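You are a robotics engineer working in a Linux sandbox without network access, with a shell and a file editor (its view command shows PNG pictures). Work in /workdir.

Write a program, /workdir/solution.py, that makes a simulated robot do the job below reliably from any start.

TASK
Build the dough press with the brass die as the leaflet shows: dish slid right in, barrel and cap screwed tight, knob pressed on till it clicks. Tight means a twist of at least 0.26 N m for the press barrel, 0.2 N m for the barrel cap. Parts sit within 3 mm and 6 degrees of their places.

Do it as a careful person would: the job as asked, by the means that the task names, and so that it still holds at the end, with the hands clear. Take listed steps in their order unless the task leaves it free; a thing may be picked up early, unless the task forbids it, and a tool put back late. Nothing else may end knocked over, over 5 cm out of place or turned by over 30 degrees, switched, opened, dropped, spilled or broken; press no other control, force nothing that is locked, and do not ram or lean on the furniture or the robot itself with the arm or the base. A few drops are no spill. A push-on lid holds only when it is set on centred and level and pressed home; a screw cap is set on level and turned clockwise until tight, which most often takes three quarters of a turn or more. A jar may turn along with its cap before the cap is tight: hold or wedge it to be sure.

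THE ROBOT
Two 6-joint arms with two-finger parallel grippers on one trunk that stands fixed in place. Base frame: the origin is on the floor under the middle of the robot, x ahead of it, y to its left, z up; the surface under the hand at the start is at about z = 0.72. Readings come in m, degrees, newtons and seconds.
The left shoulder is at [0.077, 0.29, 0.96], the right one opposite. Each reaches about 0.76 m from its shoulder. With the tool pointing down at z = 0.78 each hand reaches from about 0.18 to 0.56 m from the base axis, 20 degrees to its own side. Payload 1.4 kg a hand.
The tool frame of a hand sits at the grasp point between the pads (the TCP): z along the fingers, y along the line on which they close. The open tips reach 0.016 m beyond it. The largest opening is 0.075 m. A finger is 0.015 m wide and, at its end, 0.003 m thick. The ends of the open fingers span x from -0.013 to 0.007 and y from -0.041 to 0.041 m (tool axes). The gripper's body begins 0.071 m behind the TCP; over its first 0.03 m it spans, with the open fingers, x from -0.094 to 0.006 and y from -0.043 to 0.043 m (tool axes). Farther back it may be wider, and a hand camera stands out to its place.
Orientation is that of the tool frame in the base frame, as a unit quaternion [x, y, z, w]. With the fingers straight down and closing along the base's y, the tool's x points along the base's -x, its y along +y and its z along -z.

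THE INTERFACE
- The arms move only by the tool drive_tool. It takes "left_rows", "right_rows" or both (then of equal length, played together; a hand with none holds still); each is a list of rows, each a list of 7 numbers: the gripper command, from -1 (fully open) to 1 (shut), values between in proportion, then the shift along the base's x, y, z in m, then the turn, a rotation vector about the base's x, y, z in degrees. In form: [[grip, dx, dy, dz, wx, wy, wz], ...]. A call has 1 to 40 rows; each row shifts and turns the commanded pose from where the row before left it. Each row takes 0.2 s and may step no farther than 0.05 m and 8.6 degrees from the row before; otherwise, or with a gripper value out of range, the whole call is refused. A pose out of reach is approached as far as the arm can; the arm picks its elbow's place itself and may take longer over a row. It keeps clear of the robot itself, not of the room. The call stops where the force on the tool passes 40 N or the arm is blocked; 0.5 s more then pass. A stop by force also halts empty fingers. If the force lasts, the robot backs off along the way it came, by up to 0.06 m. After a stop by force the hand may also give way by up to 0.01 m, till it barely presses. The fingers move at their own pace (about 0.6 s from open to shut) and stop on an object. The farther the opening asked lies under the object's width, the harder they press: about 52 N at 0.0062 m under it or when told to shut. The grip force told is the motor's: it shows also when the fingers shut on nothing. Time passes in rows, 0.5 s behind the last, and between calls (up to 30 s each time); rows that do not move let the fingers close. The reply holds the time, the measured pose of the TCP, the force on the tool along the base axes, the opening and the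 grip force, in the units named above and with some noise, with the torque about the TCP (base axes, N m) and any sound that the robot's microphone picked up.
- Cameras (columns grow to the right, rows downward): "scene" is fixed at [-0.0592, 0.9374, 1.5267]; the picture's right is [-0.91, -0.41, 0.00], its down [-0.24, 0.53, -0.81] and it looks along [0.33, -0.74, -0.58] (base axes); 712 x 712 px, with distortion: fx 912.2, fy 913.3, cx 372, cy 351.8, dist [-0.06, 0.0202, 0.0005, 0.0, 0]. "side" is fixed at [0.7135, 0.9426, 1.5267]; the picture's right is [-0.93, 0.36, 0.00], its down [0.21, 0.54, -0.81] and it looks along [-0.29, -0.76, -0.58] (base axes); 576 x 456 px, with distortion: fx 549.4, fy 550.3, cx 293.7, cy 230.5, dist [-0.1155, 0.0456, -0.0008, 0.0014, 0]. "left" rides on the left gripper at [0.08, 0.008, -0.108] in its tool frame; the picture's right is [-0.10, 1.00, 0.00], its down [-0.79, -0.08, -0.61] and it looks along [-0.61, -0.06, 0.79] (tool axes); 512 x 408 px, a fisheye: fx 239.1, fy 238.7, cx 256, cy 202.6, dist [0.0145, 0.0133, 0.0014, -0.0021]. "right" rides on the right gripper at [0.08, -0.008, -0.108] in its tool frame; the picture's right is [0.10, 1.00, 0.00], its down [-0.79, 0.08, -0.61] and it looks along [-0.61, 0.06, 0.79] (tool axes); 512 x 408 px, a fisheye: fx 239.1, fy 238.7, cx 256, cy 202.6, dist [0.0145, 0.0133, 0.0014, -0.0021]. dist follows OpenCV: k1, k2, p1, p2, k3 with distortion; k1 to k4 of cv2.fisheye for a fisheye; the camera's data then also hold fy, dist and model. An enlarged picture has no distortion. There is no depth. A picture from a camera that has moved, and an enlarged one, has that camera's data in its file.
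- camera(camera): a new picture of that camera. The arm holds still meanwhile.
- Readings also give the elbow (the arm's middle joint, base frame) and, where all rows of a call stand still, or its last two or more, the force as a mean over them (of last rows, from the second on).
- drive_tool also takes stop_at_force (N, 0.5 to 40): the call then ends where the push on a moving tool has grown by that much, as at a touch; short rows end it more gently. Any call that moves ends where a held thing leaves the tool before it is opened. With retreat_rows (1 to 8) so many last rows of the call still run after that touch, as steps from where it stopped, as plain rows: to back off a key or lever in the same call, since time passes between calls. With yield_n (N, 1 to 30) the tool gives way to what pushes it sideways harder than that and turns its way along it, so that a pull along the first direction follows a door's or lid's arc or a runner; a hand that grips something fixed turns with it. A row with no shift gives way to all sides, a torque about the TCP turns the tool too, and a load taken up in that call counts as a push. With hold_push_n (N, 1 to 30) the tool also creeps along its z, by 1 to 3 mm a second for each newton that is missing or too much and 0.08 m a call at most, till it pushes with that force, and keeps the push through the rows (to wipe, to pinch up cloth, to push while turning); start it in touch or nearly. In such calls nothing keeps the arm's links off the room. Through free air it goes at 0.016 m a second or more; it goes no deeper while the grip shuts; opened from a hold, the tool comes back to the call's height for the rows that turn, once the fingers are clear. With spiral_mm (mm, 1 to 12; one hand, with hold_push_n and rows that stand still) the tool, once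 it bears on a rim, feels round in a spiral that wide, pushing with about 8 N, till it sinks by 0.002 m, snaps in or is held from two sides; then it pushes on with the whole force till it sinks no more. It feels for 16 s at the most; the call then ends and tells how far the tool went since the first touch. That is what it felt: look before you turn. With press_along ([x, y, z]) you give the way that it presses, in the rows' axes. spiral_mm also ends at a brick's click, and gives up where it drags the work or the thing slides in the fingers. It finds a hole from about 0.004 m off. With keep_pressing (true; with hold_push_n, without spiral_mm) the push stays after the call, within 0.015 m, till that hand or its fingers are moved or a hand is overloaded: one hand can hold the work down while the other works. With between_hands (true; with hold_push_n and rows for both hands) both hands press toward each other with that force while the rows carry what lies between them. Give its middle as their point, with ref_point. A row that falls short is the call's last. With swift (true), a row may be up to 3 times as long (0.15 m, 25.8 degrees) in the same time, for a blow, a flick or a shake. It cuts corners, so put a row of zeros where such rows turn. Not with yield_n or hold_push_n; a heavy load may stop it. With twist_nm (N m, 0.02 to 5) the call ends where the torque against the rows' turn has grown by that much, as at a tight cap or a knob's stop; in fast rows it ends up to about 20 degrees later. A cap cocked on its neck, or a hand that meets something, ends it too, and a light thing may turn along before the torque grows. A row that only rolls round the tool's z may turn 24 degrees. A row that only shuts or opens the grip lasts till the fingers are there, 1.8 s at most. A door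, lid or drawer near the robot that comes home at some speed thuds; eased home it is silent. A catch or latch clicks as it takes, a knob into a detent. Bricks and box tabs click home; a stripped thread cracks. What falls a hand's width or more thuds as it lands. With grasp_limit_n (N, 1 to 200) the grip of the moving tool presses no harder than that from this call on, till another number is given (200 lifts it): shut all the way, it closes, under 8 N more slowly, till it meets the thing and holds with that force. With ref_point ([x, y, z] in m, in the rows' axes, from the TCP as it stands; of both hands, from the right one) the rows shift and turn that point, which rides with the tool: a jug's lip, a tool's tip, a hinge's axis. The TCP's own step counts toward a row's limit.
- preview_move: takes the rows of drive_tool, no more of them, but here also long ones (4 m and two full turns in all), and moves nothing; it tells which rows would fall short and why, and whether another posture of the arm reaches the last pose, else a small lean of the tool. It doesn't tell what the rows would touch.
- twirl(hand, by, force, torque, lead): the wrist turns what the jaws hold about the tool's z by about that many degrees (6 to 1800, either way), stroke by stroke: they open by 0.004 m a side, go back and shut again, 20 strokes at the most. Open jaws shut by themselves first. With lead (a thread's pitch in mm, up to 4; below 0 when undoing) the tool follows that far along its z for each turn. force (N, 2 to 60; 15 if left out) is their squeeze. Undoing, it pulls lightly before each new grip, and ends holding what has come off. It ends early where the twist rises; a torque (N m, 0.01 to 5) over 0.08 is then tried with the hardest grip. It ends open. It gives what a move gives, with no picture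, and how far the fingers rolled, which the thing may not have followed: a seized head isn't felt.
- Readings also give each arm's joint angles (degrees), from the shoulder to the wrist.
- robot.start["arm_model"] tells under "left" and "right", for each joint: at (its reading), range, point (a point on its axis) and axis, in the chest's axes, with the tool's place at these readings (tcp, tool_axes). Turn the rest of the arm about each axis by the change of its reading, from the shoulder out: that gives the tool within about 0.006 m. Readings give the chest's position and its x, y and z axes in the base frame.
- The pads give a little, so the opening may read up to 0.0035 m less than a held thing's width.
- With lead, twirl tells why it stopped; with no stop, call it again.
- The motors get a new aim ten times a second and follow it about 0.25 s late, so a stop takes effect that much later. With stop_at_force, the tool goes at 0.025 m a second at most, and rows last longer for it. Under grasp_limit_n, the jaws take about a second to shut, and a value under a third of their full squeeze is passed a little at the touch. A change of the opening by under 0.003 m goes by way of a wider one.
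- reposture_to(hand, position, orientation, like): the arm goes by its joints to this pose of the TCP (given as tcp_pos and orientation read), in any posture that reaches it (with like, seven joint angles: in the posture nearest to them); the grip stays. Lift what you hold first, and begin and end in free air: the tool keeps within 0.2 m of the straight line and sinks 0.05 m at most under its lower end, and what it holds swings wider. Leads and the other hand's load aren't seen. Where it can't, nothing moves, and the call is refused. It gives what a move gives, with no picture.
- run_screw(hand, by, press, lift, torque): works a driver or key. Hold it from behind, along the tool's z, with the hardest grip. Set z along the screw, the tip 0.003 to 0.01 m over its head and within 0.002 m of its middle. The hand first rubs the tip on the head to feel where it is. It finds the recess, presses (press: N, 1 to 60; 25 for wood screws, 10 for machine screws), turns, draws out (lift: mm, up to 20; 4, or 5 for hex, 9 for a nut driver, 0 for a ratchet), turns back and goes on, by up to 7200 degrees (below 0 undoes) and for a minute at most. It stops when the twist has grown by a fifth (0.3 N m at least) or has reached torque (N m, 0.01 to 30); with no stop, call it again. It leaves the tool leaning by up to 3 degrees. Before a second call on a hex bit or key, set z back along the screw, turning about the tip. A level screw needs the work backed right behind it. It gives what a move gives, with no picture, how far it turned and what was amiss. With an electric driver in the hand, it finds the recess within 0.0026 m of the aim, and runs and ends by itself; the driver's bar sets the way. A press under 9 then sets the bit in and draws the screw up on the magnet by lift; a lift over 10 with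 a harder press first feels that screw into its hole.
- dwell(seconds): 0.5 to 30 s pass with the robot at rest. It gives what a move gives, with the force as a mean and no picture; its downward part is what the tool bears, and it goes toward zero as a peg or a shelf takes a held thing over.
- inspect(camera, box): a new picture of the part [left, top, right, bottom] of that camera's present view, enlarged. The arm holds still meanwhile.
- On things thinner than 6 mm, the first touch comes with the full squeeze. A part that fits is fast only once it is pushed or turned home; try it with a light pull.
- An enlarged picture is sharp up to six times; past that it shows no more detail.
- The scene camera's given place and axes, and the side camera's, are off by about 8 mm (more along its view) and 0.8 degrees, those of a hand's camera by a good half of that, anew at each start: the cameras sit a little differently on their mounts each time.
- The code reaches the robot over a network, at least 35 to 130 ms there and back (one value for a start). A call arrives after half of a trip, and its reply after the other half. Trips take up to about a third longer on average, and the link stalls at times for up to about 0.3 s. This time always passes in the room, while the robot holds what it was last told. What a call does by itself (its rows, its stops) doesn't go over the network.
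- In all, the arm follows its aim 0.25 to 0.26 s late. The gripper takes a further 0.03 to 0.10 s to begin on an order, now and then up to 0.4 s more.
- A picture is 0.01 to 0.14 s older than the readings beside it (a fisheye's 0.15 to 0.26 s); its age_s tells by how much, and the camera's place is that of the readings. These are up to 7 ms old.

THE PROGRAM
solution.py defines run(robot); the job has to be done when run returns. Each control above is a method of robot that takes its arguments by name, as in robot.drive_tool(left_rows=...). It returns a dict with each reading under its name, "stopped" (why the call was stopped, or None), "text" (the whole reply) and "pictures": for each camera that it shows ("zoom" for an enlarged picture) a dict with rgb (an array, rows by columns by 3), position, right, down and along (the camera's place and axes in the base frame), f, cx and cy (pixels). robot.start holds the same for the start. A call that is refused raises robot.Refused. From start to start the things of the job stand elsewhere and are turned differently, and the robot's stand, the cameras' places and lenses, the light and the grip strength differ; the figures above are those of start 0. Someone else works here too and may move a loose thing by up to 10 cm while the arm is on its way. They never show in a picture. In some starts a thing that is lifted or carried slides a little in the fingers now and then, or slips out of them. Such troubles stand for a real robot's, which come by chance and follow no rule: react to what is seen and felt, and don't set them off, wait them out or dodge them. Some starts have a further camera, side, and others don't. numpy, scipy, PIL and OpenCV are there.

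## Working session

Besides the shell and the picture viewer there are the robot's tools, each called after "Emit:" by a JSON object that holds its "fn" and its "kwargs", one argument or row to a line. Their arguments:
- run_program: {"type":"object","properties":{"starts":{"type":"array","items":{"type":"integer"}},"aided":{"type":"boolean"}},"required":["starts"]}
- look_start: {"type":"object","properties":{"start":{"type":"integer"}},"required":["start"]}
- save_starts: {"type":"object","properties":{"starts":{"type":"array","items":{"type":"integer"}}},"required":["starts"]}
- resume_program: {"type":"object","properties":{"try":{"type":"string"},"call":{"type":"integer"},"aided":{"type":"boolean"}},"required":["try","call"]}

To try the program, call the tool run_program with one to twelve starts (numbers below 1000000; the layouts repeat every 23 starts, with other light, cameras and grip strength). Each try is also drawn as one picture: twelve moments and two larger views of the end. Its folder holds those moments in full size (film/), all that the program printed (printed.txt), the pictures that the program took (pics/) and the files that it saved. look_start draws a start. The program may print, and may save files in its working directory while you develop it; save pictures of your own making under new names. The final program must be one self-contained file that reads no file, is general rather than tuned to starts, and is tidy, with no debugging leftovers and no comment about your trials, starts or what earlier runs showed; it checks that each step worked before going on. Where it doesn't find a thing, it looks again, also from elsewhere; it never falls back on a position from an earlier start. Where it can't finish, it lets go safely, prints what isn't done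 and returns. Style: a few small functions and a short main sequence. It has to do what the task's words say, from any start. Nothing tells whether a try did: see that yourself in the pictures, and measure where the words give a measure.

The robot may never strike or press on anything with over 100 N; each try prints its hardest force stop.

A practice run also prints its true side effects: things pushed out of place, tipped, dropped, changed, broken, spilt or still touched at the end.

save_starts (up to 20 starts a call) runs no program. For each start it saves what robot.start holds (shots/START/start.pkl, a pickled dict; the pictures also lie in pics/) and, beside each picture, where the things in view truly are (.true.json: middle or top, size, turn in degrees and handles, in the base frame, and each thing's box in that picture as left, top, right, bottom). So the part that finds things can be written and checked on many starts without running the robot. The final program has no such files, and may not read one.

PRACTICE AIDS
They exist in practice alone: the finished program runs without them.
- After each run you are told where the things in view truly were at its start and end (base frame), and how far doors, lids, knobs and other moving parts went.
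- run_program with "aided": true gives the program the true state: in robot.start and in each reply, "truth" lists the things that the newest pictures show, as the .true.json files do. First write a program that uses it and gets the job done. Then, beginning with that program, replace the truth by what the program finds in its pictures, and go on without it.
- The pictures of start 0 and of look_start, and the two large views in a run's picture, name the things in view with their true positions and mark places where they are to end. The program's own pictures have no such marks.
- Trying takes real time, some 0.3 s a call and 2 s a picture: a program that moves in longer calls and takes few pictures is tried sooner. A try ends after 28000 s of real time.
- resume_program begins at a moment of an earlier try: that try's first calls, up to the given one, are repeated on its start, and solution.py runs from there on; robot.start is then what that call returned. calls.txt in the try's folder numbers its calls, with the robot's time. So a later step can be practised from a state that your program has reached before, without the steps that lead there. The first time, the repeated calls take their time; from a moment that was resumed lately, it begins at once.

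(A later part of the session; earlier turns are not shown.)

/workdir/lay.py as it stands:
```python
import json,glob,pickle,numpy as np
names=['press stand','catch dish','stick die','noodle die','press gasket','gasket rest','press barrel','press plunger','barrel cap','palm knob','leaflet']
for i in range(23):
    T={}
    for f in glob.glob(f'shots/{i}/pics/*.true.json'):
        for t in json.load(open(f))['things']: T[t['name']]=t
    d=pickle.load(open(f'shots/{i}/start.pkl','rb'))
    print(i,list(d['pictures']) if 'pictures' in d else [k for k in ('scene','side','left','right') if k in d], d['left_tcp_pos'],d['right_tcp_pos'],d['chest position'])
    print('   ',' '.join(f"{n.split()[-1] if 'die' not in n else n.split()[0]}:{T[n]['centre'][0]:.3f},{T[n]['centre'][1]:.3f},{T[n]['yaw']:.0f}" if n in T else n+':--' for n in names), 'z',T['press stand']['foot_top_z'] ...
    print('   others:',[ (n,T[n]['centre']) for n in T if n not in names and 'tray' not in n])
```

```bash
cd /workdir; ls; ls dev runs; cat dev/base0.py; cat runs/008_start4/log.txt | head -60
```

```text
dev
lay.py
pics
runs
shots
solution.py
start0
v
dev:
base0.py
dims.py
errmodel.py
errmodel2.py
fit0.py
meas.py
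mont.py
posefit.py
poses.pkl
showlog.py
standfit.py
t.py
vis.py

runs:
003_start4
004_start4
005_start0
006_start0
007_start0
007_start1
007_start2
007_start3
007_start4
007_start9
008_start4
import numpy as np, cv2, pickle, time
from scipy.spatial.transform import Rotation as Rot
DOWN=np.diag([-1.,1,-1])
def Rz(d): return Rot.from_euler('z',d,degrees=True).as_matrix()
class B:
    def __init__(s,robot):
        s.r=robot; s.st=dict(robot.start); s.log=[]
        s.cmd={h:s.pose(h) for h in('left','right')}; s.grip={'left':-1,'right':-1}
        s.truth={t['name']:t for t in robot.start.get('truth',[])}
    def pose(s,h): return np.array(s.st[h+'_tcp_pos']),Rot.from_quat(s.st[h+'_orientation']).as_matrix()
    def call(s,name,**k):
        t=time.time()
        r=getattr(s.r,name)(**k); s.st.update({a:b for a,b in r.items()})
        s.dt=time.time()-t
        return r
    def go(s,h,p,R,step=0.03,rs=7,still=0,**k):
        p0,R0=s.cmd[h]; d=np.array(p)-p0; w=Rot.from_matrix(R@R0.T).as_rotvec(degrees=True)
        n=int(max(1,np.ceil(np.linalg.norm(d)/step),np.ceil(np.linalg.norm(w)/rs)))
        rows=[[s.grip[h],*(d/n).tolist(),*(w/n).tolist()]]*n+[[s.grip[h],0,0,0,0,0,0]]*still
        r=s.call('drive_tool',**{h+'_rows':rows},**k)
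        s.cmd[h]=(np.array(p,float),R)
        pm,Rm=s.pose(h)
        print(h,'cmd',np.round(p,4),'err mm',np.round((pm-p)*1e3,1),'rot',np.round(Rot.from_matrix(Rm@R.T).as_rotvec(degrees=True),2),'F',r[h+'_contact_force'],r[h+'_wrist_torque'],r['stopped'],'t',r['time'],'real %.1f'%s.dt,list(r.get('pictures',{})))
        return r
    def snap(s,cam,box=None,tag=''):
        r=s.call('camera',camera=cam) if box is None else s.call('inspect',camera=cam,box=box)
        p=r['pictures'][cam if box is None else 'zoom']
        s.log.append(dict(cam=cam,box=box,tag=tag,pic=p,st={a:b for a,b in s.st.items() if a not in('pictures','truth')},cmd=dict(s.cmd)))
        return p
    def save(s):
        pickle.dump(dict(log=s.log,truth=s.truth),open('log.pkl','wb'))
def project(cam,P):
    P=np.atleast_2d(P); q=(P-np.array(cam['position']))@np.array([cam['right'],cam['down'],cam['along']]).T
    f=cam['f']; fy=cam.get('fy',f); m=cam.get('model')
    if m=='fisheye':
        r=np.hypot(q[:,0],q[:,1])+1e-12; th=np.arctan2(r,q[:,2]); k=cam['dist']
        d=th*(1+k[0]*th**2+k[1]*th**4+k[2]*th**6+k[3]*th**8)/r
        x,y=q[:,0]*d,q[:,1]*d
    else:
        x,y=q[:,0]/q[:,2],q[:,1]/q[:,2]
        if m=='radial':
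            k1,k2,p1,p2,k3=cam['dist']; r2=x*x+y*y; g=1+k1*r2+k2*r2**2+k3*r2**3
            x,y=x*g+2*p1*x*y+p2*(r2+2*x*x),y*g+p1*(r2+2*y*y)+2*p2*x*y
    return np.c_[f*x+cam['cx'],fy*y+cam['cy']]
def corners(t,m=0.0):
    c=np.array(t['centre']); s=np.array(t['size'])/2+m
    return np.array([c+Rz(t['yaw'])@(s*[a,b,d]) for a in(-1,1) for b in(-1,1) for d in(-1,1)])
def boxof(cam,P):
    u=project(cam,P); lo,hi=u.min(0),u.max(0); h,w=cam['rgb'].shape[:2]
    return [int(max(0,lo[0])),int(max(0,lo[1])),int(min(w,hi[0])),int(min(h,hi[1]))]
def Ry(d): return Rot.from_euler('y',d,degrees=True).as_matrix()
def Rx(d): return Rot.from_euler('x',d,degrees=True).as_matrix()
UP=np.array([0,0,1.])
def unit(v): return v/np.linalg.norm(v)
def chain(h,p,R):
    base=np.array([0.06,0.3 if h=='left' else -0.3,0.96]); x,y,z=R.T
    W=p-0.1666*z-0.0435*x
    er=unit((W-base)*[1,1,0]); et=np.cross(UP,er); d=unit(z-(z@et)*et); a5=np.cross(et,d)
    P4=W-0.074*d; S=base+0.02*er; v=P4-S; D=np.linalg.norm(v); L1,L2=0.264,0.2522
    c=np.clip((L1**2+D**2-L2**2)/(2*L1*D),-1,1); q2=np.arctan2(v@er,v[2])-np.arccos(c)
    E=S+L1*(np.sin(q2)*er+np.cos(q2)*UP); fa=np.arctan2((P4-E)@er,(P4-E)[2]); phi=np.arctan2(d@er,-d[2])
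    q=np.degrees([np.arctan2(er[1],er[0]),q2,fa-q2,np.pi-phi-fa,np.arcsin(z@et),np.arctan2(y@a5,x@a5)])
    q[2]+=13.77;q[3]-=13.77
    return q,D,np.array([base,S,E,P4,W,W]),np.array([UP,et,et,et,a5,z])
def reach_ok(h,p,R):
    q,D,_,_=chain(h,p,R); return D<0.505 and abs(q[3])<84 and abs(q[4])<80 and abs(q[5])<112 and q[2]<165 and q[1]>-60
def tool(yaw,lean): return Rz(yaw)@Ry(-lean)@DOWN
left cmd [0.25 0.42 0.98] err mm [ 0.4 -0.5 -0.8] rot [0.11 0.11 0.11] F [-2.2, -1.4, -1.8] [0.04, -0.05, 0.08] None t 1.0 real 1.2 []
right cmd [ 0.25 -0.42  0.98] err mm [-2.4  0.3  0.5] rot [-0.34  0.92 -0.23] F [-0.5, 1.4, -0.1] [-0.01, 0.04, -0.03] None t 3.3 real 2.6 []
[ 0.2404  0.6918 -0.6809]
[[-0.94459254  0.2404     -0.22350217]
 [ 0.32824523  0.6918     -0.64317306]
 [-0.         -0.6809     -0.73237927]] False
right cmd [0.33 0.   0.9 ] err mm [ -29.5 -150.5   28.2] rot [15.72 -2.75  6.82] F [-2.8, -3.9, -1.2] [0.02, -0.03, 0.04] None t 6.0 real 2.1 []
right cmd [0.33 0.   0.9 ] err mm [ -28.6 -150.1   28.5] rot [15.55 -2.89  6.39] F [-0.5, 0.0, -0.2] [0.01, -0.05, 0.02] None t 7.6 real 1.7 []
right cmd [0.33 0.   0.9 ] err mm [ -29.4 -149.8   26.2] rot [ 5.03 14.58  6.28] F [-0.2, -1.1, -0.2] [-0.03, -0.05, -0.02] None t 11.9 real 4.8 []
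right cmd [0.33 0.   0.9 ] err mm [ -28.7 -149.6   27.4] rot [ 9.09  4.69 13.82] F [0.2, 0.6, 0.4] [0.01, 0.01, 0.02] None t 14.5 real 3.3 []
right cmd [ 0.42 -0.1   0.92] err mm [ -30.2 -149.4   26.8] rot [ 9.78  3.09 13.13] F [-0.5, 0.1, 0.5] [0.0, -0.01, -0.02] None t 16.4 real 2.2 []
right cmd [0.4411 0.0046 0.9012] err mm [ -31.9 -151.6   28.1] rot [10.2   3.03 13.52] F [-1.2, -0.2, -0.3] [0.01, 0.01, 0.01] None t 17.9 real 1.9 []
   ERR [-10.8 -47.    9.3]
right cmd [0.4487 0.0375 0.8947] err mm [ -31.7 -152.4   27.9] rot [10.2   3.03 13.52] F [-1.1, -0.2, 0.4] [-0.01, -0.04, 0.05] None t 19.1 real 2.6 []
   ERR [ -3.  -14.9   2.6]
right cmd [0.4508 0.0479 0.8929] err mm [ -31.7 -151.7   27.9] rot [10.2   3.03 13.52] F [-1.0, 0.4, 0.4] [0.01, 0.0, 0.03] None t 20.0 real 1.2 []
   ERR [-0.9 -3.8  0.8]
right cmd [0.4514 0.0506 0.8924] err mm [ -31.  -152.4   26.9] rot [10.07  3.11 13.5 ] F [0.1, 0.3, -0.7] [-0.01, 0.04, 0.02] None t 21.0 real 1.2 []
   ERR [ 0.4 -1.8 -0.7]
right cmd [0.4511 0.0518 0.8928] err mm [ -30.7 -151.4   27.6] rot [10.1   3.   13.49] F [-4.2, -2.5, -1.0] [0.02, 0.06, 0.02] None t 21.9 real 1.2 []
   ERR [0.4 0.4 0.4]
right cmd [0.4509 0.0515 0.8926] err mm [ -30.4 -151.4   27.9] rot [10.1   3.   13.49] F [0.5, -0.2, -0.4] [0.0, 0.01, 0.03] None t 22.9 real 1.1 []
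   ERR [0.5 0.1 0.5]
right cmd [0.4505 0.0515 0.8922] err mm [ -29.3 -151.5   28.2] rot [10.25  2.81 13.5 ] F [-1.8, -1.1, -0.8] [0.03, -0.01, -0.01] None t 23.8 real 1.0 []
   ERR [1.2 0.  0.4]
right cmd [ 0.4  -0.15  0.9 ] err mm [ -27.3 -151.1   26.9] rot [ 7.85 -1.35 14.36] F [1.2, -0.6, -0.1] [-0.04, 0.0, -0.02] None t 26.0 real 3.7 []
right cmd [ 0.4191 -0.0442  0.8812] err mm [ -31.8 -151.4   24.1] rot [ 8.01 -0.76 14.81] F [-1.7, -0.8, 0.1] [-0.05, 0.04, 0.02] None t 27.5 real 1.8 []
   ERR [-12.7 -45.6   5.3]
right cmd [ 0.428  -0.0123  0.8775] err mm [ -31.4 -151.8   25.5] rot [ 8.02 -0.86 14.8 ] F [-0.4, -0.6, -0.1] [0.0, -0.01, 0.03] None t 28.7 real 1.4 []
   ERR [ -3.4 -14.1   3. ]
right cmd [ 0.4304 -0.0024  0.8754] err mm [ -31.6 -151.8   25.9] rot [ 8.03 -1.01 14.82] F [-0.6, 0.0, -0.7] [-0.01, 0.03, 0.01] None t 29.6 real 1.2 []
   ERR [-1.2 -4.2  1.3]
right cmd [4.312e-01 5.000e-04 8.745e-01] err mm [ -31.5 -152.1   25.5] rot [ 8.02 -0.86 14.8 ] F [-1.2, -0.4, 0.2] [-0.01, 0.01, 0.04] None t 30.6 real 2.3 []
   ERR [-0.3 -1.6  0. ]
right cmd [0.4314 0.0016 0.8745] err mm [ -31.9 -152.3   25.5] rot [ 8.02 -0.86 14.8 ] F [-1.1, -0.9, -0.9] [0.01, 0.03, 0.01] None t 31.5 real 1.2 []
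   ERR [-0.5 -0.7  0. ]
right cmd [0.4318 0.0021 0.8745] err mm [ -31.4 -152.    26.2] rot [ 8.03 -1.01 14.82] F [-0.4, -0.7, 0.1] [0.01, -0.03, 0.04] None t 32.5 real 1.0 []
   ERR [0.4 0.1 0.7]
right cmd [0.4315 0.002  0.874 ] err mm [ -30.6 -151.6   27.2] rot [ 8.05 -1.22 14.8 ] F [-1.1, -1.5, 0.2] [0.01, -0.01, 0.03] None t 33.4 real 1.0 []
   ERR [0.9 0.4 1.2]
right cmd [ 0.47 -0.05  0.95] err mm [ -30.1 -150.3   26.7] rot [ 7.57  2.74 14.85] F [-0.4, 0.9, -0.8] [0.0, 0.02, -0.03] None t 35.2 real 2.0 []
right cmd [0.4911 0.0552 0.9313] err mm [ -30.7 -152.7   26.6] rot [ 7.58  3.01 14.87] F [-4.4, -1.7, -1.5] [0.0, 0.05, 0.0] None t 36.7 real 3.4 []
   ERR [ -9.6 -47.5   7.9]
right cmd [0.4978 0.0885 0.9258] err mm [ -30.8 -151.6   26.5] rot [ 7.56  2.96 15.01] F [-1.0, -0.8, -0.2] [0.04, -0.03, -0.05] None t 37.9 real 1.4 []
   ERR [ -3.  -13.1   2.3]
right cmd [0.4999 0.0976 0.9242] err mm [ -30.9 -151.5   27. ] rot [ 7.56  2.96 15.01] F [-1.2, -1.2, -0.5] [-0.03, 0.02, 0.04] None t 38.8 real 1.2 []
   ERR [-1.  -3.9  1.2]
right cmd [0.5006 0.1004 0.9233] err mm [ -30.9 -152.4   26.8] rot [ 7.56  2.96 15.01] F [-2.2, -0.9, 0.1] [0.0, -0.01, 0.02] None t 39.8 real 1.1 []
   ERR [-0.3 -2.   0.1]
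right cmd [0.5008 0.1018 0.9233] err mm [ -30.3 -152.3   27.4] rot [ 7.56  2.96 15.01] F [-0.8, -1.1, -0.6] [0.01, 0.01, 0.03] None t 40.7 real 1.1 []
   ERR [ 0.5 -0.5  0.7]
right cmd [0.5004 0.1021 0.9228] err mm [ -29.9 -152.6   27.9] rot [ 7.6   2.86 14.99] F [-1.3, -0.3, 0.2] [0.01, -0.01, -0.01] None t 41.6 real 2.2 []
   ERR [ 0.5 -0.5  0.7]
right cmd [0.5001 0.1025 0.9223] err mm [ -28.9 -152.4   28.9] rot [ 7.65  2.72 15.03] F [0.1, -1.4, -0.7] [-0.01, 0.0, 0.05] None t 42.6 real 1.1 []
   ERR [1.2 0.1 1.2]
```

```bash
cd /workdir; cat dev/vis.py; cat dev/showlog.py; cat dev/mont.py; python3 lay.py | head -80
```

```text
import cv2
import numpy as np
from scipy.ndimage import gaussian_filter1d, map_coordinates
from scipy.spatial.transform import Rotation

def turn(v): return Rotation.from_rotvec(v).as_matrix()
def frame(p=(0,0,0),R=np.eye(3)):
    T=np.eye(4); T[:3,:3]=R; T[:3,3]=p; return T
def apply(T,P): return P@T[:3,:3].T+T[:3,3]
def nudged(T,x): return frame(T[:3,3]+x[:3],turn(x[3:])@T[:3,:3])
def gap(T,T0): return np.r_[T[:3,3]-T0[:3,3],Rotation.from_matrix(T[:3,:3]@T0[:3,:3].T).as_rotvec()]
def ramp(x,lo,hi): return np.clip((x-lo)/(hi-lo),0,1)
def lathe(*profile,y=0):
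    a=np.radians(np.arange(2.5,360,5))
    return np.vstack([np.c_[r*np.cos(a),y+r*np.sin(a),np.full(len(a),z)] for r,z in profile])/1000
def slab(hx,hy,*profile,y=0):
    P=lathe(*profile); P[:,:2]+=np.sign(P[:,:2])*[hx/1000,hy/1000]; return P+[0,y/1000,0]

class View:
    def __init__(s,pic,wood,T=None):
        s.pic=pic; s.rgb=pic['rgb'].astype(np.float32)
        s.T=frame(pic['position'],Rotation.from_matrix(np.c_[pic['right'],pic['down'],pic['along']]).as_matrix()) if T is None else T
        x=np.log(cv2.GaussianBlur(s.rgb,(0,0),0.7)+4)-np.log(wood+4)
        a,b,l=x[...,0]-x[...,1],x[...,1]-x[...,2],x.mean(2)
        red=ramp(a,0.2,0.45)*ramp(b,0.35,0.1)
        s.maps=dict(red=red,plain=1-red,grey=ramp(b,-0.12,-0.35)*ramp(a,0.1,-0.08),blue=ramp(a+b,-1.0,-1.4),brass=ramp(b-a,0.12,0.4),dark=ramp(x[...,0],-0.5,-1.0))
    def project(s,P):
        q=(P-s.T[:3,3])@s.T[:3,:3]; p=s.pic
        if p.get('model')=='fisheye':
            r=np.hypot(q[...,0],q[...,1])+1e-9; t=np.arctan2(r,q[...,2]); g=t*np.polyval([*p['dist'][::-1],1],t*t)/r
        else: g=1/np.maximum(q[...,2],1e-3)
        return q[...,:2]*g[...,None]*[p['f'],p.get('fy',p['f'])]+[p['cx'],p['cy']]
def sample(im,u,fill=np.nan):
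    return cv2.remap(im,u.astype(np.float32),None,cv2.INTER_LINEAR,borderMode=cv2.BORDER_CONSTANT,borderValue=(fill,)*3)
def outline(view,T,P,step=4):
    u=view.project(apply(T,P)); k=cv2.convexHull(u.astype(np.float32),returnPoints=False)[:,0]; k=np.r_[k,k[0]]
    seg=np.diff(u[k],axis=0); L=np.linalg.norm(seg,axis=1); s=np.r_[0,np.cumsum(L)]
    t=np.arange(0,s[-1],max(step,s[-1]/400)); i=np.searchsorted(s,t,side='right')-1; w=((t-s[i])/L[i])[:,None]
    Q=P[k[i]]*(1-w)+P[k[i+1]]*w
    return Q,view.project(apply(T,Q)),seg[i][:,::-1]*[1,-1]/L[i,None]
def edge_scores(view,colour,u,n,reach):
    s=np.arange(-reach-4,reach+4.1,0.5); q=u[:,None]+s[:,None]*n[:,None]
    m=sample(view.maps[colour],q); c=sample(view.rgb,q)
    stepv=-gaussian_filter1d(m,3,axis=1,order=1,truncate=2.6)*7.5
    g=np.linalg.norm(gaussian_filter1d(c,1.5,axis=1,order=1),axis=2)
    return s[8:-8],np.nan_to_num(np.clip(stepv,0,None)*g/(g+15))[:,8:-8]
def fit(view,shape,T0,sigma,reach=40,debug=None):
    T=T0.copy(); sigma=np.asarray(sigma,float)
    # coarse shift
    pts=[(c,*outline(view,T,P,8)[1:]) for P,c in shape]
    g=np.arange(-reach,reach+1,2.); S=np.stack(np.meshgrid(g,g),-1).reshape(-1,2); score=0
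    for c,u,n in pts:
        m=cv2.GaussianBlur(view.maps[c],(0,0),2.5)
        score=score+np.nan_to_num(sample(m,S[:,None]+u-5*n)-sample(m,S[:,None]+u+5*n)).clip(0).sum(1)
    shift=S[np.argmax(score)]; d=(T[:3,3]-view.T[:3,3])@view.T[:3,2]
    T[:3,3]+=view.T[:3,:2]@shift*d/view.pic['f']
    for W in (24,16,12,8,6,4,3,3):
        Q,N,U,G=[],[],[],[]; total=0
        for P,c in shape:
            q,u,n=outline(view,T,P); s,e=edge_scores(view,c,u,n,W); total+=len(q)
            i=np.clip((e*(1-0.5*(s/W)**2)).argmax(1),1,len(s)-2); a,b,cc=(e[np.arange(len(e)),i+k] for k in(-1,0,1))
            off=s[i]+0.5*np.clip(0.5*(a-cc)/np.minimum(a-2*b+cc,-1e-9),-1,1); ok=b>0.06
            Q.append(q[ok]);N.append(n[ok]);U.append((u+off[:,None]*n)[ok]);G.append(np.minimum(b[ok]/0.25,1))
        Q,N,U,G=map(np.concatenate,(Q,N,U,G))
        res=lambda T:((view.project(apply(T,Q))-U)*N).sum(1)
        for k in range(5):
            r=res(T); J=np.array([res(nudged(T,1e-5*e))-r for e in np.eye(6)]).T/1e-5
            sc=max(W/8,0.4); w=G/(1+(r/(sc*(3 if k==0 else 1)))**2)/(4*sc)**2
            H=(J.T*w)@J+np.diag(sigma**-2)
            T=nudged(T,-np.linalg.solve(H,(J.T*w)@r+gap(T,T0)/sigma**2))
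    r=res(T)
    if debug is not None: debug.update(U=U,r=r,H=H,G=G)
    return T,np.sum(abs(r)<1)/total,H
def draw(view,shape,T,dbg=None,scale=2):
    im=cv2.resize(view.pic['rgb'][...,::-1].copy(),None,fx=scale,fy=scale,interpolation=cv2.INTER_CUBIC)
    def dot(p,col,r):
        p=(p+0.5)*scale-0.5
        if np.abs(p).max()<5000: cv2.circle(im,(int(round(p[0]*16)),int(round(p[1]*16))),r,col,-1,cv2.LINE_AA,4)
    for P,c in shape:
        for p in outline(view,T,P,5)[1]: dot(p,(0,255,0),12)
    if dbg:
        for p,r in zip(dbg['U'],dbg['r']): dot(p,(255,255,0) if abs(r)<1 else (255,0,255),18)
    return im
STAND=[(slab(46,66,(11.5,0),(14,2.5),(14,9.5),(13.3,11.3),(11.5,12)),'red'),(lathe((25,75.2),(25,84),y=5),'plain'),
       (slab(18.5,8,(3,10),(3,72),y=61.2),'red'),(lathe((33.4,62),(33.4,74.2),y=5),'red'),(lathe((16.9,81.5),y=5),'red')]
def woodof(rgb):
    x=rgb.reshape(-1,3).astype(np.float32); l=np.log(x+4); a,b=l[:,0]-l[:,1],l[:,1]-l[:,2]
    k=(a>0.05)&(a<0.45)&(b>0.28)&(b<0.9)&(x[:,0]>70)
    return np.median(x[k],0)
import sys,pickle,cv2
sys.path.insert(0,'/workdir/dev')
from mont import mont
L=pickle.load(open(sys.argv[1]+'/log.pkl','rb'))['log']
out,cols,size=sys.argv[2],int(sys.argv[3]),int(sys.argv[4])
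sel=sys.argv[5:]
idx=[i for i,l in enumerate(L) if l['tag'] in sel or str(i) in sel]
mont([L[i]['pic']['rgb'][...,::-1] for i in idx],out,cols,size,[f"{i} {L[i]['cam']} {L[i]['tag']}" for i in idx])
import sys,cv2,numpy as np
def mont(ims,out,cols=3,size=600,labels=None):
    t=[]
    for i,im in enumerate(ims):
        h,w=im.shape[:2]; s=size/max(h,w)
        im=cv2.resize(im,None,fx=s,fy=s,interpolation=cv2.INTER_AREA if s<1 else cv2.INTER_CUBIC)
        c=np.zeros((size,size,3),np.uint8); c[:im.shape[0],:im.shape[1]]=im[:size,:size]
        if labels: cv2.putText(c,str(labels[i]),(4,16),0,0.5,(0,255,255),1)
        t.append(c)
    while len(t)%cols: t.append(np.zeros_like(t[0]))
    cv2.imwrite(out,np.vstack([np.hstack(t[i:i+cols]) for i in range(0,len(t),cols)]))
if __name__=='__main__':
    out,cols,size=sys.argv[1],int(sys.argv[2]),int(sys.argv[3]); fs=sys.argv[4:]
    mont([cv2.imread(f) for f in fs],out,cols,size,['/'.join(f.split('/')[-3:]) for f in fs])
0 ['scene', 'right', 'left', 'side'] [0.3042, 0.1401, 0.9888] [0.354, -0.1744, 0.9542] [0.0001, -0.0, 0.9601]
    stand:0.410,0.062,-89 dish:0.378,-0.179,-71 stick:0.332,0.186,-84 noodle:0.340,0.345,-90 gasket:0.314,0.278,-88 rest:0.314,0.278,-88 barrel:0.429,0.187,23 plunger:0.485,-0.315,14 cap:0.339,-0.072,1 knob:0.447,0.324,130 leaflet:0.659,0.001,-99 z [0.72, 0.805]
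   others: [('egg', [0.707, -0.103, 1.076])]
1 ['scene', 'right', 'left', 'side'] [0.3334, 0.5157, 0.9552] [0.3466, -0.1878, 0.9552] [-0.0, -0.0002, 0.9599]
    stand:0.489,0.026,85 dish:0.495,-0.300,-77 stick:0.432,0.138,-20 noodle:0.440,0.295,-90 gasket:0.508,0.229,-96 rest:0.508,0.229,-96 barrel:0.527,0.142,-97 plunger:0.420,-0.090,-95 cap:0.445,-0.176,-77 knob:0.687,0.228,150 leaflet:0.755,-0.087,-78 z [0.72, 0.805]
   others: []
2 ['scene', 'right', 'left', 'side'] [0.2636, 0.0723, 0.9917] [0.3401, -0.1978, 0.9767] [0.0001, 0.0001, 0.9599]
    stand:0.421,0.004,-103 dish:0.415,-0.295,-90 stick:0.366,0.129,-14 noodle:0.340,0.295,-90 gasket:0.352,0.224,-79 rest:0.352,0.224,-79 barrel:0.447,0.144,-151 plunger:0.425,-0.168,-36 cap:0.330,-0.192,126 knob:0.493,0.277,-153 leaflet:0.625,-0.079,-90 z [0.72, 0.805]
   others: [('egg', [0.707, -0.153, 1.076]), ('side plate', [0.715, -0.15, 1.06])]
3 ['scene', 'right', 'left', 'side'] [0.3524, 0.172, 0.9558] [0.3565, -0.1677, 0.9553] [0.0, 0.0001, 0.96]
    stand:0.457,0.019,4 dish:0.376,-0.319,-55 stick:0.325,0.117,149 noodle:0.340,0.295,-90 gasket:0.327,0.210,-56 rest:0.327,0.210,-56 barrel:0.491,0.170,72 plunger:0.338,0.024,117 cap:0.395,-0.128,7 knob:0.448,0.277,71 leaflet:0.671,-0.061,-84 z [0.72, 0.805]
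   others: [('egg', [0.707, -0.153, 1.076]), ('side plate', [0.715, -0.15, 1.06]), ('trivet', [0.73, 0.22, 1.059])]
4 ['scene', 'right', 'left', 'side'] [0.2862, 0.4207, 0.9535] [0.2931, -0.16, 0.9904] [0.0, 0.0001, 0.96]
    stand:0.560,-0.030,-90 dish:0.578,-0.276,124 stick:0.475,0.088,-36 noodle:0.490,0.245,-90 gasket:0.564,0.192,-84 rest:0.564,0.192,-84 barrel:0.633,0.093,-59 plunger:0.465,-0.360,-109 cap:0.469,-0.158,-71 knob:0.556,0.289,-92 leaflet:-- z [0.72, 0.805]
   others: []
5 ['scene', 'right', 'left', 'side'] [0.2955, 0.4046, 0.9537] [0.3254, -0.2219, 0.9761] [-0.0, 0.0001, 0.9599]
    stand:0.489,-0.097,-91 dish:0.484,-0.360,-60 stick:0.405,0.020,-66 noodle:0.390,0.195,-90 gasket:0.385,0.120,-123 rest:0.385,0.120,-123 barrel:0.512,0.037,46 plunger:0.516,-0.246,171 cap:0.430,-0.217,-60 knob:0.529,0.213,111 leaflet:0.727,-0.125,-86 z [0.72, 0.805]
   others: [('egg', [0.757, -0.253, 1.076]), ('side plate', [0.765, -0.25, 1.06])]
6 ['scene', 'right', 'left', 'side'] [0.273, 0.4501, 0.9795] [0.3533, -0.1754, 0.9555] [0.0001, 0.0, 0.9601]
    stand:0.430,0.005,18 dish:0.504,-0.294,-6 stick:0.385,0.152,-158 noodle:0.390,0.295,-90 gasket:0.455,0.241,-90 rest:0.455,0.241,-90 barrel:0.530,0.155,38 plunger:0.522,-0.152,52 cap:0.404,-0.188,-93 knob:0.685,0.246,47 leaflet:0.708,-0.069,-93 z [0.72, 0.805]
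   others: [('egg', [0.757, -0.153, 1.076])]
7 ['scene', 'right', 'left', 'side'] [0.2831, 0.4308, 0.9555] [0.3448, -0.1911, 0.9542] [-0.0001, 0.0, 0.96]
    stand:0.460,-0.030,-90 dish:0.453,-0.332,-18 stick:0.382,0.084,-154 noodle:0.390,0.245,-90 gasket:0.417,0.167,-94 rest:0.417,0.167,-94 barrel:0.458,0.089,102 plunger:0.477,-0.175,45 cap:0.374,-0.175,31 knob:0.564,0.195,109 leaflet:0.727,-0.093,-104 z [0.72, 0.805]
   others: [('egg', [0.757, -0.203, 1.076]), ('side plate', [0.765, -0.2, 1.06])]
8 ['scene', 'right', 'left', 'side'] [0.3025, 0.142, 1.0145] [0.3107, -0.1153, 0.9578] [-0.0001, -0.0, 0.96]
    stand:0.486,0.083,-89 dish:0.479,-0.241,-127 stick:0.444,0.239,-174 noodle:0.440,0.395,-90 gasket:0.429,0.307,-100 rest:0.429,0.307,-100 barrel:0.521,0.233,54 plunger:0.515,-0.053,18 cap:0.427,-0.071,-91 knob:0.619,0.305,61 leaflet:-- z [0.72, 0.805]
   others: []
9 ['scene', 'right', 'left', 'side'] [0.2998, 0.3958, 0.9534] [0.301, -0.3082, 1.029] [0.0001, 0.0002, 0.9599]
    stand:0.434,-0.054,-89 dish:0.374,-0.307,-99 stick:0.291,-0.024,5 noodle:0.340,0.245,-90 gasket:0.321,0.168,-76 rest:0.321,0.168,-76 barrel:0.436,0.080,4 plunger:0.499,-0.332,75 cap:0.464,-0.205,-124 knob:0.436,0.224,155 leaflet:-- z [0.72, 0.805]
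   others: [('egg', [0.707, -0.203, 1.076]), ('side plate', [0.715, -0.2, 1.06])]
10 ['scene', 'right', 'left', 'side'] [0.3506, 0.181, 0.9547] [0.3142, -0.111, 0.9548] [-0.0, 0.0, 0.9599]
    stand:0.494,0.066,-85 dish:0.486,-0.209,9 stick:0.432,0.196,22 noodle:0.440,0.345,-90 gasket:0.447,0.271,-81 rest:0.447,0.271,-81 barrel:0.570,0.209,-96 plunger:0.529,-0.073,-117 cap:0.423,-0.096,-177 knob:0.546,0.330,32 leaflet:-- z [0.72, 0.805]
   others: []
11 ['scene', 'right', 'left', 'side'] [0.2688, 0.4552, 0.9541] [0.2947, -0.1561, 1.0219] [-0.0, 0.0001, 0.9599]
    stand:0.583,0.020,-94 dish:0.519,-0.274,-106 stick:0.488,0.143,-77 noodle:0.490,0.295,-90 gasket:0.477,0.214,-72 rest:0.477,0.214,-72 barrel:0.596,0.161,176 plunger:0.436,-0.129,-4 cap:0.522,-0.153,129 knob:0.654,0.265,-153 leaflet:-- z [0.72, 0.805]
   others: []
12 ['scene', 'right', 'left', 'side'] [0.309, 0.1236, 0.9549] [0.3211, -0.0887, 0.9544] [0.0001, 0.0001, 0.9599]
    stand:0.341,0.048,-83 dish:0.402,-0.254,-115 stick:0.282,0.166,161 noodle:0.290,0.345,-90 gasket:0.320,0.284,-92 rest:0.320,0.284,-92 barrel:0.434,0.229,120 plunger:0.374,-0.102,-23 cap:0.294,-0.087,-32 knob:0.525,0.360,18 leaflet:0.629,0.031,-78 z [0.72, 0.805]
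   others: [('egg', [0.657, -0.103, 1.076]), ('side plate', [0.665, -0.1, 1.06]), ('trivet', [0.68, 0.27, 1.059])]
13 ['scene', 'right', 'left', 'side'] [0.296, 0.1542, 1.0073] [0.3179, -0.1005, 0.9546] [-0.0, 0.0001, 0.9599]
    stand:0.477,0.119,-97 dish:0.515,-0.193,-60 stick:0.374,0.232,-123 noodle:0.390,0.395,-90 gasket:0.394,0.327,-95 rest:0.394,0.327,-95 barrel:0.502,0.266,126 plunger:0.550,-0.012,99 cap:0.416,-0.068,159 knob:0.557,0.398,121 leaflet:-- z [0.72, 0.805]
   others: []
14 ['scene', 'right', 'left', 'side'] [0.2712, 0.4494, 0.9847] [0.3394, -0.2018, 0.9545] [-0.0, -0.0, 0.9599]
    stand:0.522,0.000,-82 dish:0.478,-0.321,-71 stick:0.445,0.148,126 noodle:0.440,0.295,-90 gasket:0.511,0.252,-92 rest:0.511,0.252,-92 barrel:0.579,0.124,-9 plunger:0.533,-0.130,85 cap:0.410,-0.167,73 knob:0.580,0.238,-176 leaflet:-- z [0.72, 0.805]
   others: []
15 ['scene', 'right', 'left', 'side'] [0.3572, 0.1673, 0.9541] [0.3158, -0.1064, 0.9545] [-0.0001, 0.0001, 0.96]
    stand:0.519,0.038,-82 dish:0.505,-0.226,71 stick:0.446,0.150,175 noodle:0.440,0.345,-90 gasket:0.478,0.259,-104 rest:0.478,0.259,-104 barrel:0.570,0.201,164 plunger:0.507,-0.094,51 cap:0.424,-0.115,10 knob:0.545,0.328,-93 leaflet:-- z [0.72, 0.805]
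   others: []
16 ['scene', 'right', 'left', 'side'] [0.3117, 0.118, 0.9551] [0.3085, -0.1257, 0.9826] [-0.0, -0.0, 0.96]
    stand:0.495,-0.001,-94 dish:0.464,-0.284,26 stick:0.433,0.115,91 noodle:0.440,0.295,-90 gasket:0.417,0.188,-94 rest:0.417,0.188,-94 barrel:0.547,0.127,-27 plunger:0.529,-0.129,-83 cap:0.445,-0.162,-5 knob:0.531,0.254,-54 leaflet:-- z [0.72, 0.805]
   others: []
17 ['scene', 'right', 'left', 'side'] [0.2671, 0.064, 0.99] [0.324, -0.2256, 1.0003] [0.0, 0.0001, 0.96]
    stand:0.376,-0.011,103 dish:0.339,-0.331,-162 stick:0.281,0.127,-177 noodle:0.290,0.295,-90 gasket:0.323,0.219,-92 rest:0.323,0.219,-92 barrel:0.387,0.119,-84 plunger:0.380,-0.179,80 cap:0.299,-0.200,-166 knob:0.414,0.248,-9 leaflet:0.597,-0.051,-87 z [0.72, 0.805]
   others: [('egg', [0.657, -0.153, 1.076]), ('side plate', [0.665, -0.15, 1.06])]
18 ['scene', 'right', 'left', 'side'] [0.2984, 0.1493, 1.0108] [0.2604, -0.0847, 0.9987] [-0.0, -0.0, 0.96]
    stand:0.344,0.070,-83 dish:0.336,-0.256,12 stick:0.361,0.195,-5 noodle:0.290,0.345,-90 gasket:0.344,0.265,-97 rest:0.344,0.265,-97 barrel:0.450,0.216,-19 plunger:0.383,-0.046,-124 cap:0.283,-0.089,158 knob:0.494,0.320,-116 leaflet:0.620,0.001,-93 z [0.72, 0.805]
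   others: [('trivet', [0.68, 0.27, 1.059]), ('egg', [0.657, -0.103, 1.076]), ('side plate', [0.665, -0.1, 1.06])]
19 ['scene', 'right', 'left', 'side'] [0.3035, 0.1386, 0.9885] [0.3045, -0.1354, 0.983] [-0.0, 0.0001, 0.96]
    stand:0.478,-0.017,-88 dish:0.576,-0.314,-151 stick:0.520,0.205,-102 noodle:0.440,0.295,-90 gasket:0.422,0.180,-92 rest:0.422,0.180,-92 barrel:0.586,0.121,-150 plunger:0.538,-0.164,100 cap:0.452,-0.162,10 knob:0.576,0.314,15 leaflet:-- z [0.72, 0.805]
   others: []
20 ['scene', 'right', 'left', 'side'] [0.3193, 0.0994, 0.9548] [0.3695, -0.2122, 0.9537] [-0.0001, 0.0001, 0.9601]
    stand:0.416,-0.017,-72 dish:0.358,-0.335,26 stick:0.432,0.128,-108 noodle:0.340,0.245,-90 gasket:0.334,0.156,-104 rest:0.334,0.156,-104 barrel:0.515,0.125,-121 plunger:0.447,-0.210,8 cap:0.337,-0.180,69 knob:0.515,0.232,110 leaflet:0.639,-0.168,-93 z [0.72, 0.805]
   others: [('egg', [0.707, -0.203, 1.076]), ('side plate', [0.715, -0.2, 1.06])]
21 ['scene', 'right', 'left', 'side'] [0.2655, 0.4602, 1.0019] [0.3462, -0.1896, 0.954] [0.0001, -0.0002, 0.9598]
    stand:0.472,0.022,-90 dish:0.426,-0.283,-41 stick:0.423,0.139,28 noodle:0.390,0.295,-90 gasket:0.465,0.281,-64 rest:0.465,0.281,-64 barrel:0.533,0.170,170 plunger:0.515,-0.117,94 cap:0.400,-0.113,66 knob:0.607,0.245,7 leaflet:0.688,-0.020,-91 z [0.72, 0.805]
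   others: [('egg', [0.757, -0.153, 1.076])]
22 ['scene', 'right', 'left', 'side'] [0.2747, 0.4468, 0.9529] [0.2791, -0.1838, 1.0246] [-0.0001, -0.0002, 0.9601]
    stand:0.472,0.006,-78 dish:0.425,-0.340,83 stick:0.353,0.133,-128 noodle:0.390,0.295,-90 gasket:0.490,0.273,-61 rest:0.490,0.273,-61 barrel:0.552,0.167,-111 plunger:0.435,-0.153,28 cap:0.350,-0.176,116 knob:0.654,0.251,-149 leaflet:-- z [0.72, 0.805]
   others: []
```

```bash
cd /workdir; python3 dev/showlog.py runs/008_start4 v/a.png 4 480 side front; python3 - <<'E'
import pickle
L=pickle.load(open('runs/008_start4/log.pkl','rb'))['log']
print([(l['cam'],l['tag']) for l in L])
L=pickle.load(open('runs/007_start0/log.pkl','rb'))['log']
print([(l['cam'],l['tag']) for l in L])
L=pickle.load(open('runs/006_start0/log.pkl','rb'))['log']
print([(l['cam'],l['tag']) for l in L])
E
```

```text
[('scene', 'side'), ('scene', 'side'), ('scene', 'side'), ('scene', 'side'), ('scene', 'front'), ('scene', 'front'), ('scene', 'front'), ('scene', 'front')]
[('left', 'shut'), ('left', 'open'), ('left', 'stand'), ('left', 'stand'), ('left', 'stand'), ('left', 'stand'), ('left', 'stand'), ('left', 'stand'), ('left', 'stand'), ('left', 'stand'), ('left', 'stand'), ('left', 'stand'), ('left', 'stand'), ('left', 'stand'), ('left', 'stand'), ('left', 'stand'), ('left', 'stand'), ('left', 'stand'), ('right', 'shut'), ('right', 'open'), ('right', 'stand'), ('right', 'stand'), ('right', 'stand'), ('right', 'stand'), ('right', 'stand'), ('right', 'stand'), ('right', 'stand'), ('right', 'stand'), ('right', 'stand'), ('right', 'stand'), ('right', 'stand'), ('right', 'stand'), ('right', 'stand'), ('right', 'stand'), ('right', 'stand'), ('right', 'stand')]
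[('left', 'full'), ('left', 'press stand'), ('left', 'press barrel'), ('left', 'barrel cap'), ('left', 'full'), ('left', 'press stand'), ('left', 'press barrel'), ('left', 'full'), ('left', 'press stand'), ('left', 'press barrel'), ('left', 'barrel cap'), ('left', 'palm knob'), ('left', 'full'), ('left', 'press stand'), ('left', 'press barrel'), ('left', 'full'), ('left', 'press stand'), ('left', 'full'), ('left', 'press stand'), ('left', 'barrel cap'), ('left', 'full'), ('left', 'press barrel'), ('left', 'stick die'), ('left', 'press gasket'), ('left', 'palm knob'), ('left', 'noodle die'), ('left', 'full'), ('left', 'press barrel'), ('left', 'stick die'), ('left', 'press gasket'), ('left', 'palm knob'), ('left', 'noodle die'), ('right', 'full'), ('right', 'press stand'), ('right', 'full'), ('right', 'press stand'), ('right', 'press barrel'), ('right', 'full'), ('right', 'catch dish'), ('right', 'barrel cap'), ('right', 'press plunger'), ('right', 'full'), ('right', 'catch dish'), ('right', 'barrel cap'), ('right', 'press plunger'), ('right', 'full'), ('right', 'press plunger'), ('right', 'full'), ('right', 'leaflet'), ('scene', 'full'), ('scene', 'press stand'), ('scene', 'press barrel'), ('scene', 'press plunger'), ('scene', 'barrel cap'), ('scene', 'catch dish'), ('scene', 'palm knob'), ('scene', 'press gasket'), ('side', 'full'), ('side', 'press stand'), ('side', 'press barrel'), ('side', 'press plunger'), ('side', 'barrel cap'), ('side', 'catch dish'), ('side', 'palm knob'), ('side', 'press gasket')]
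```

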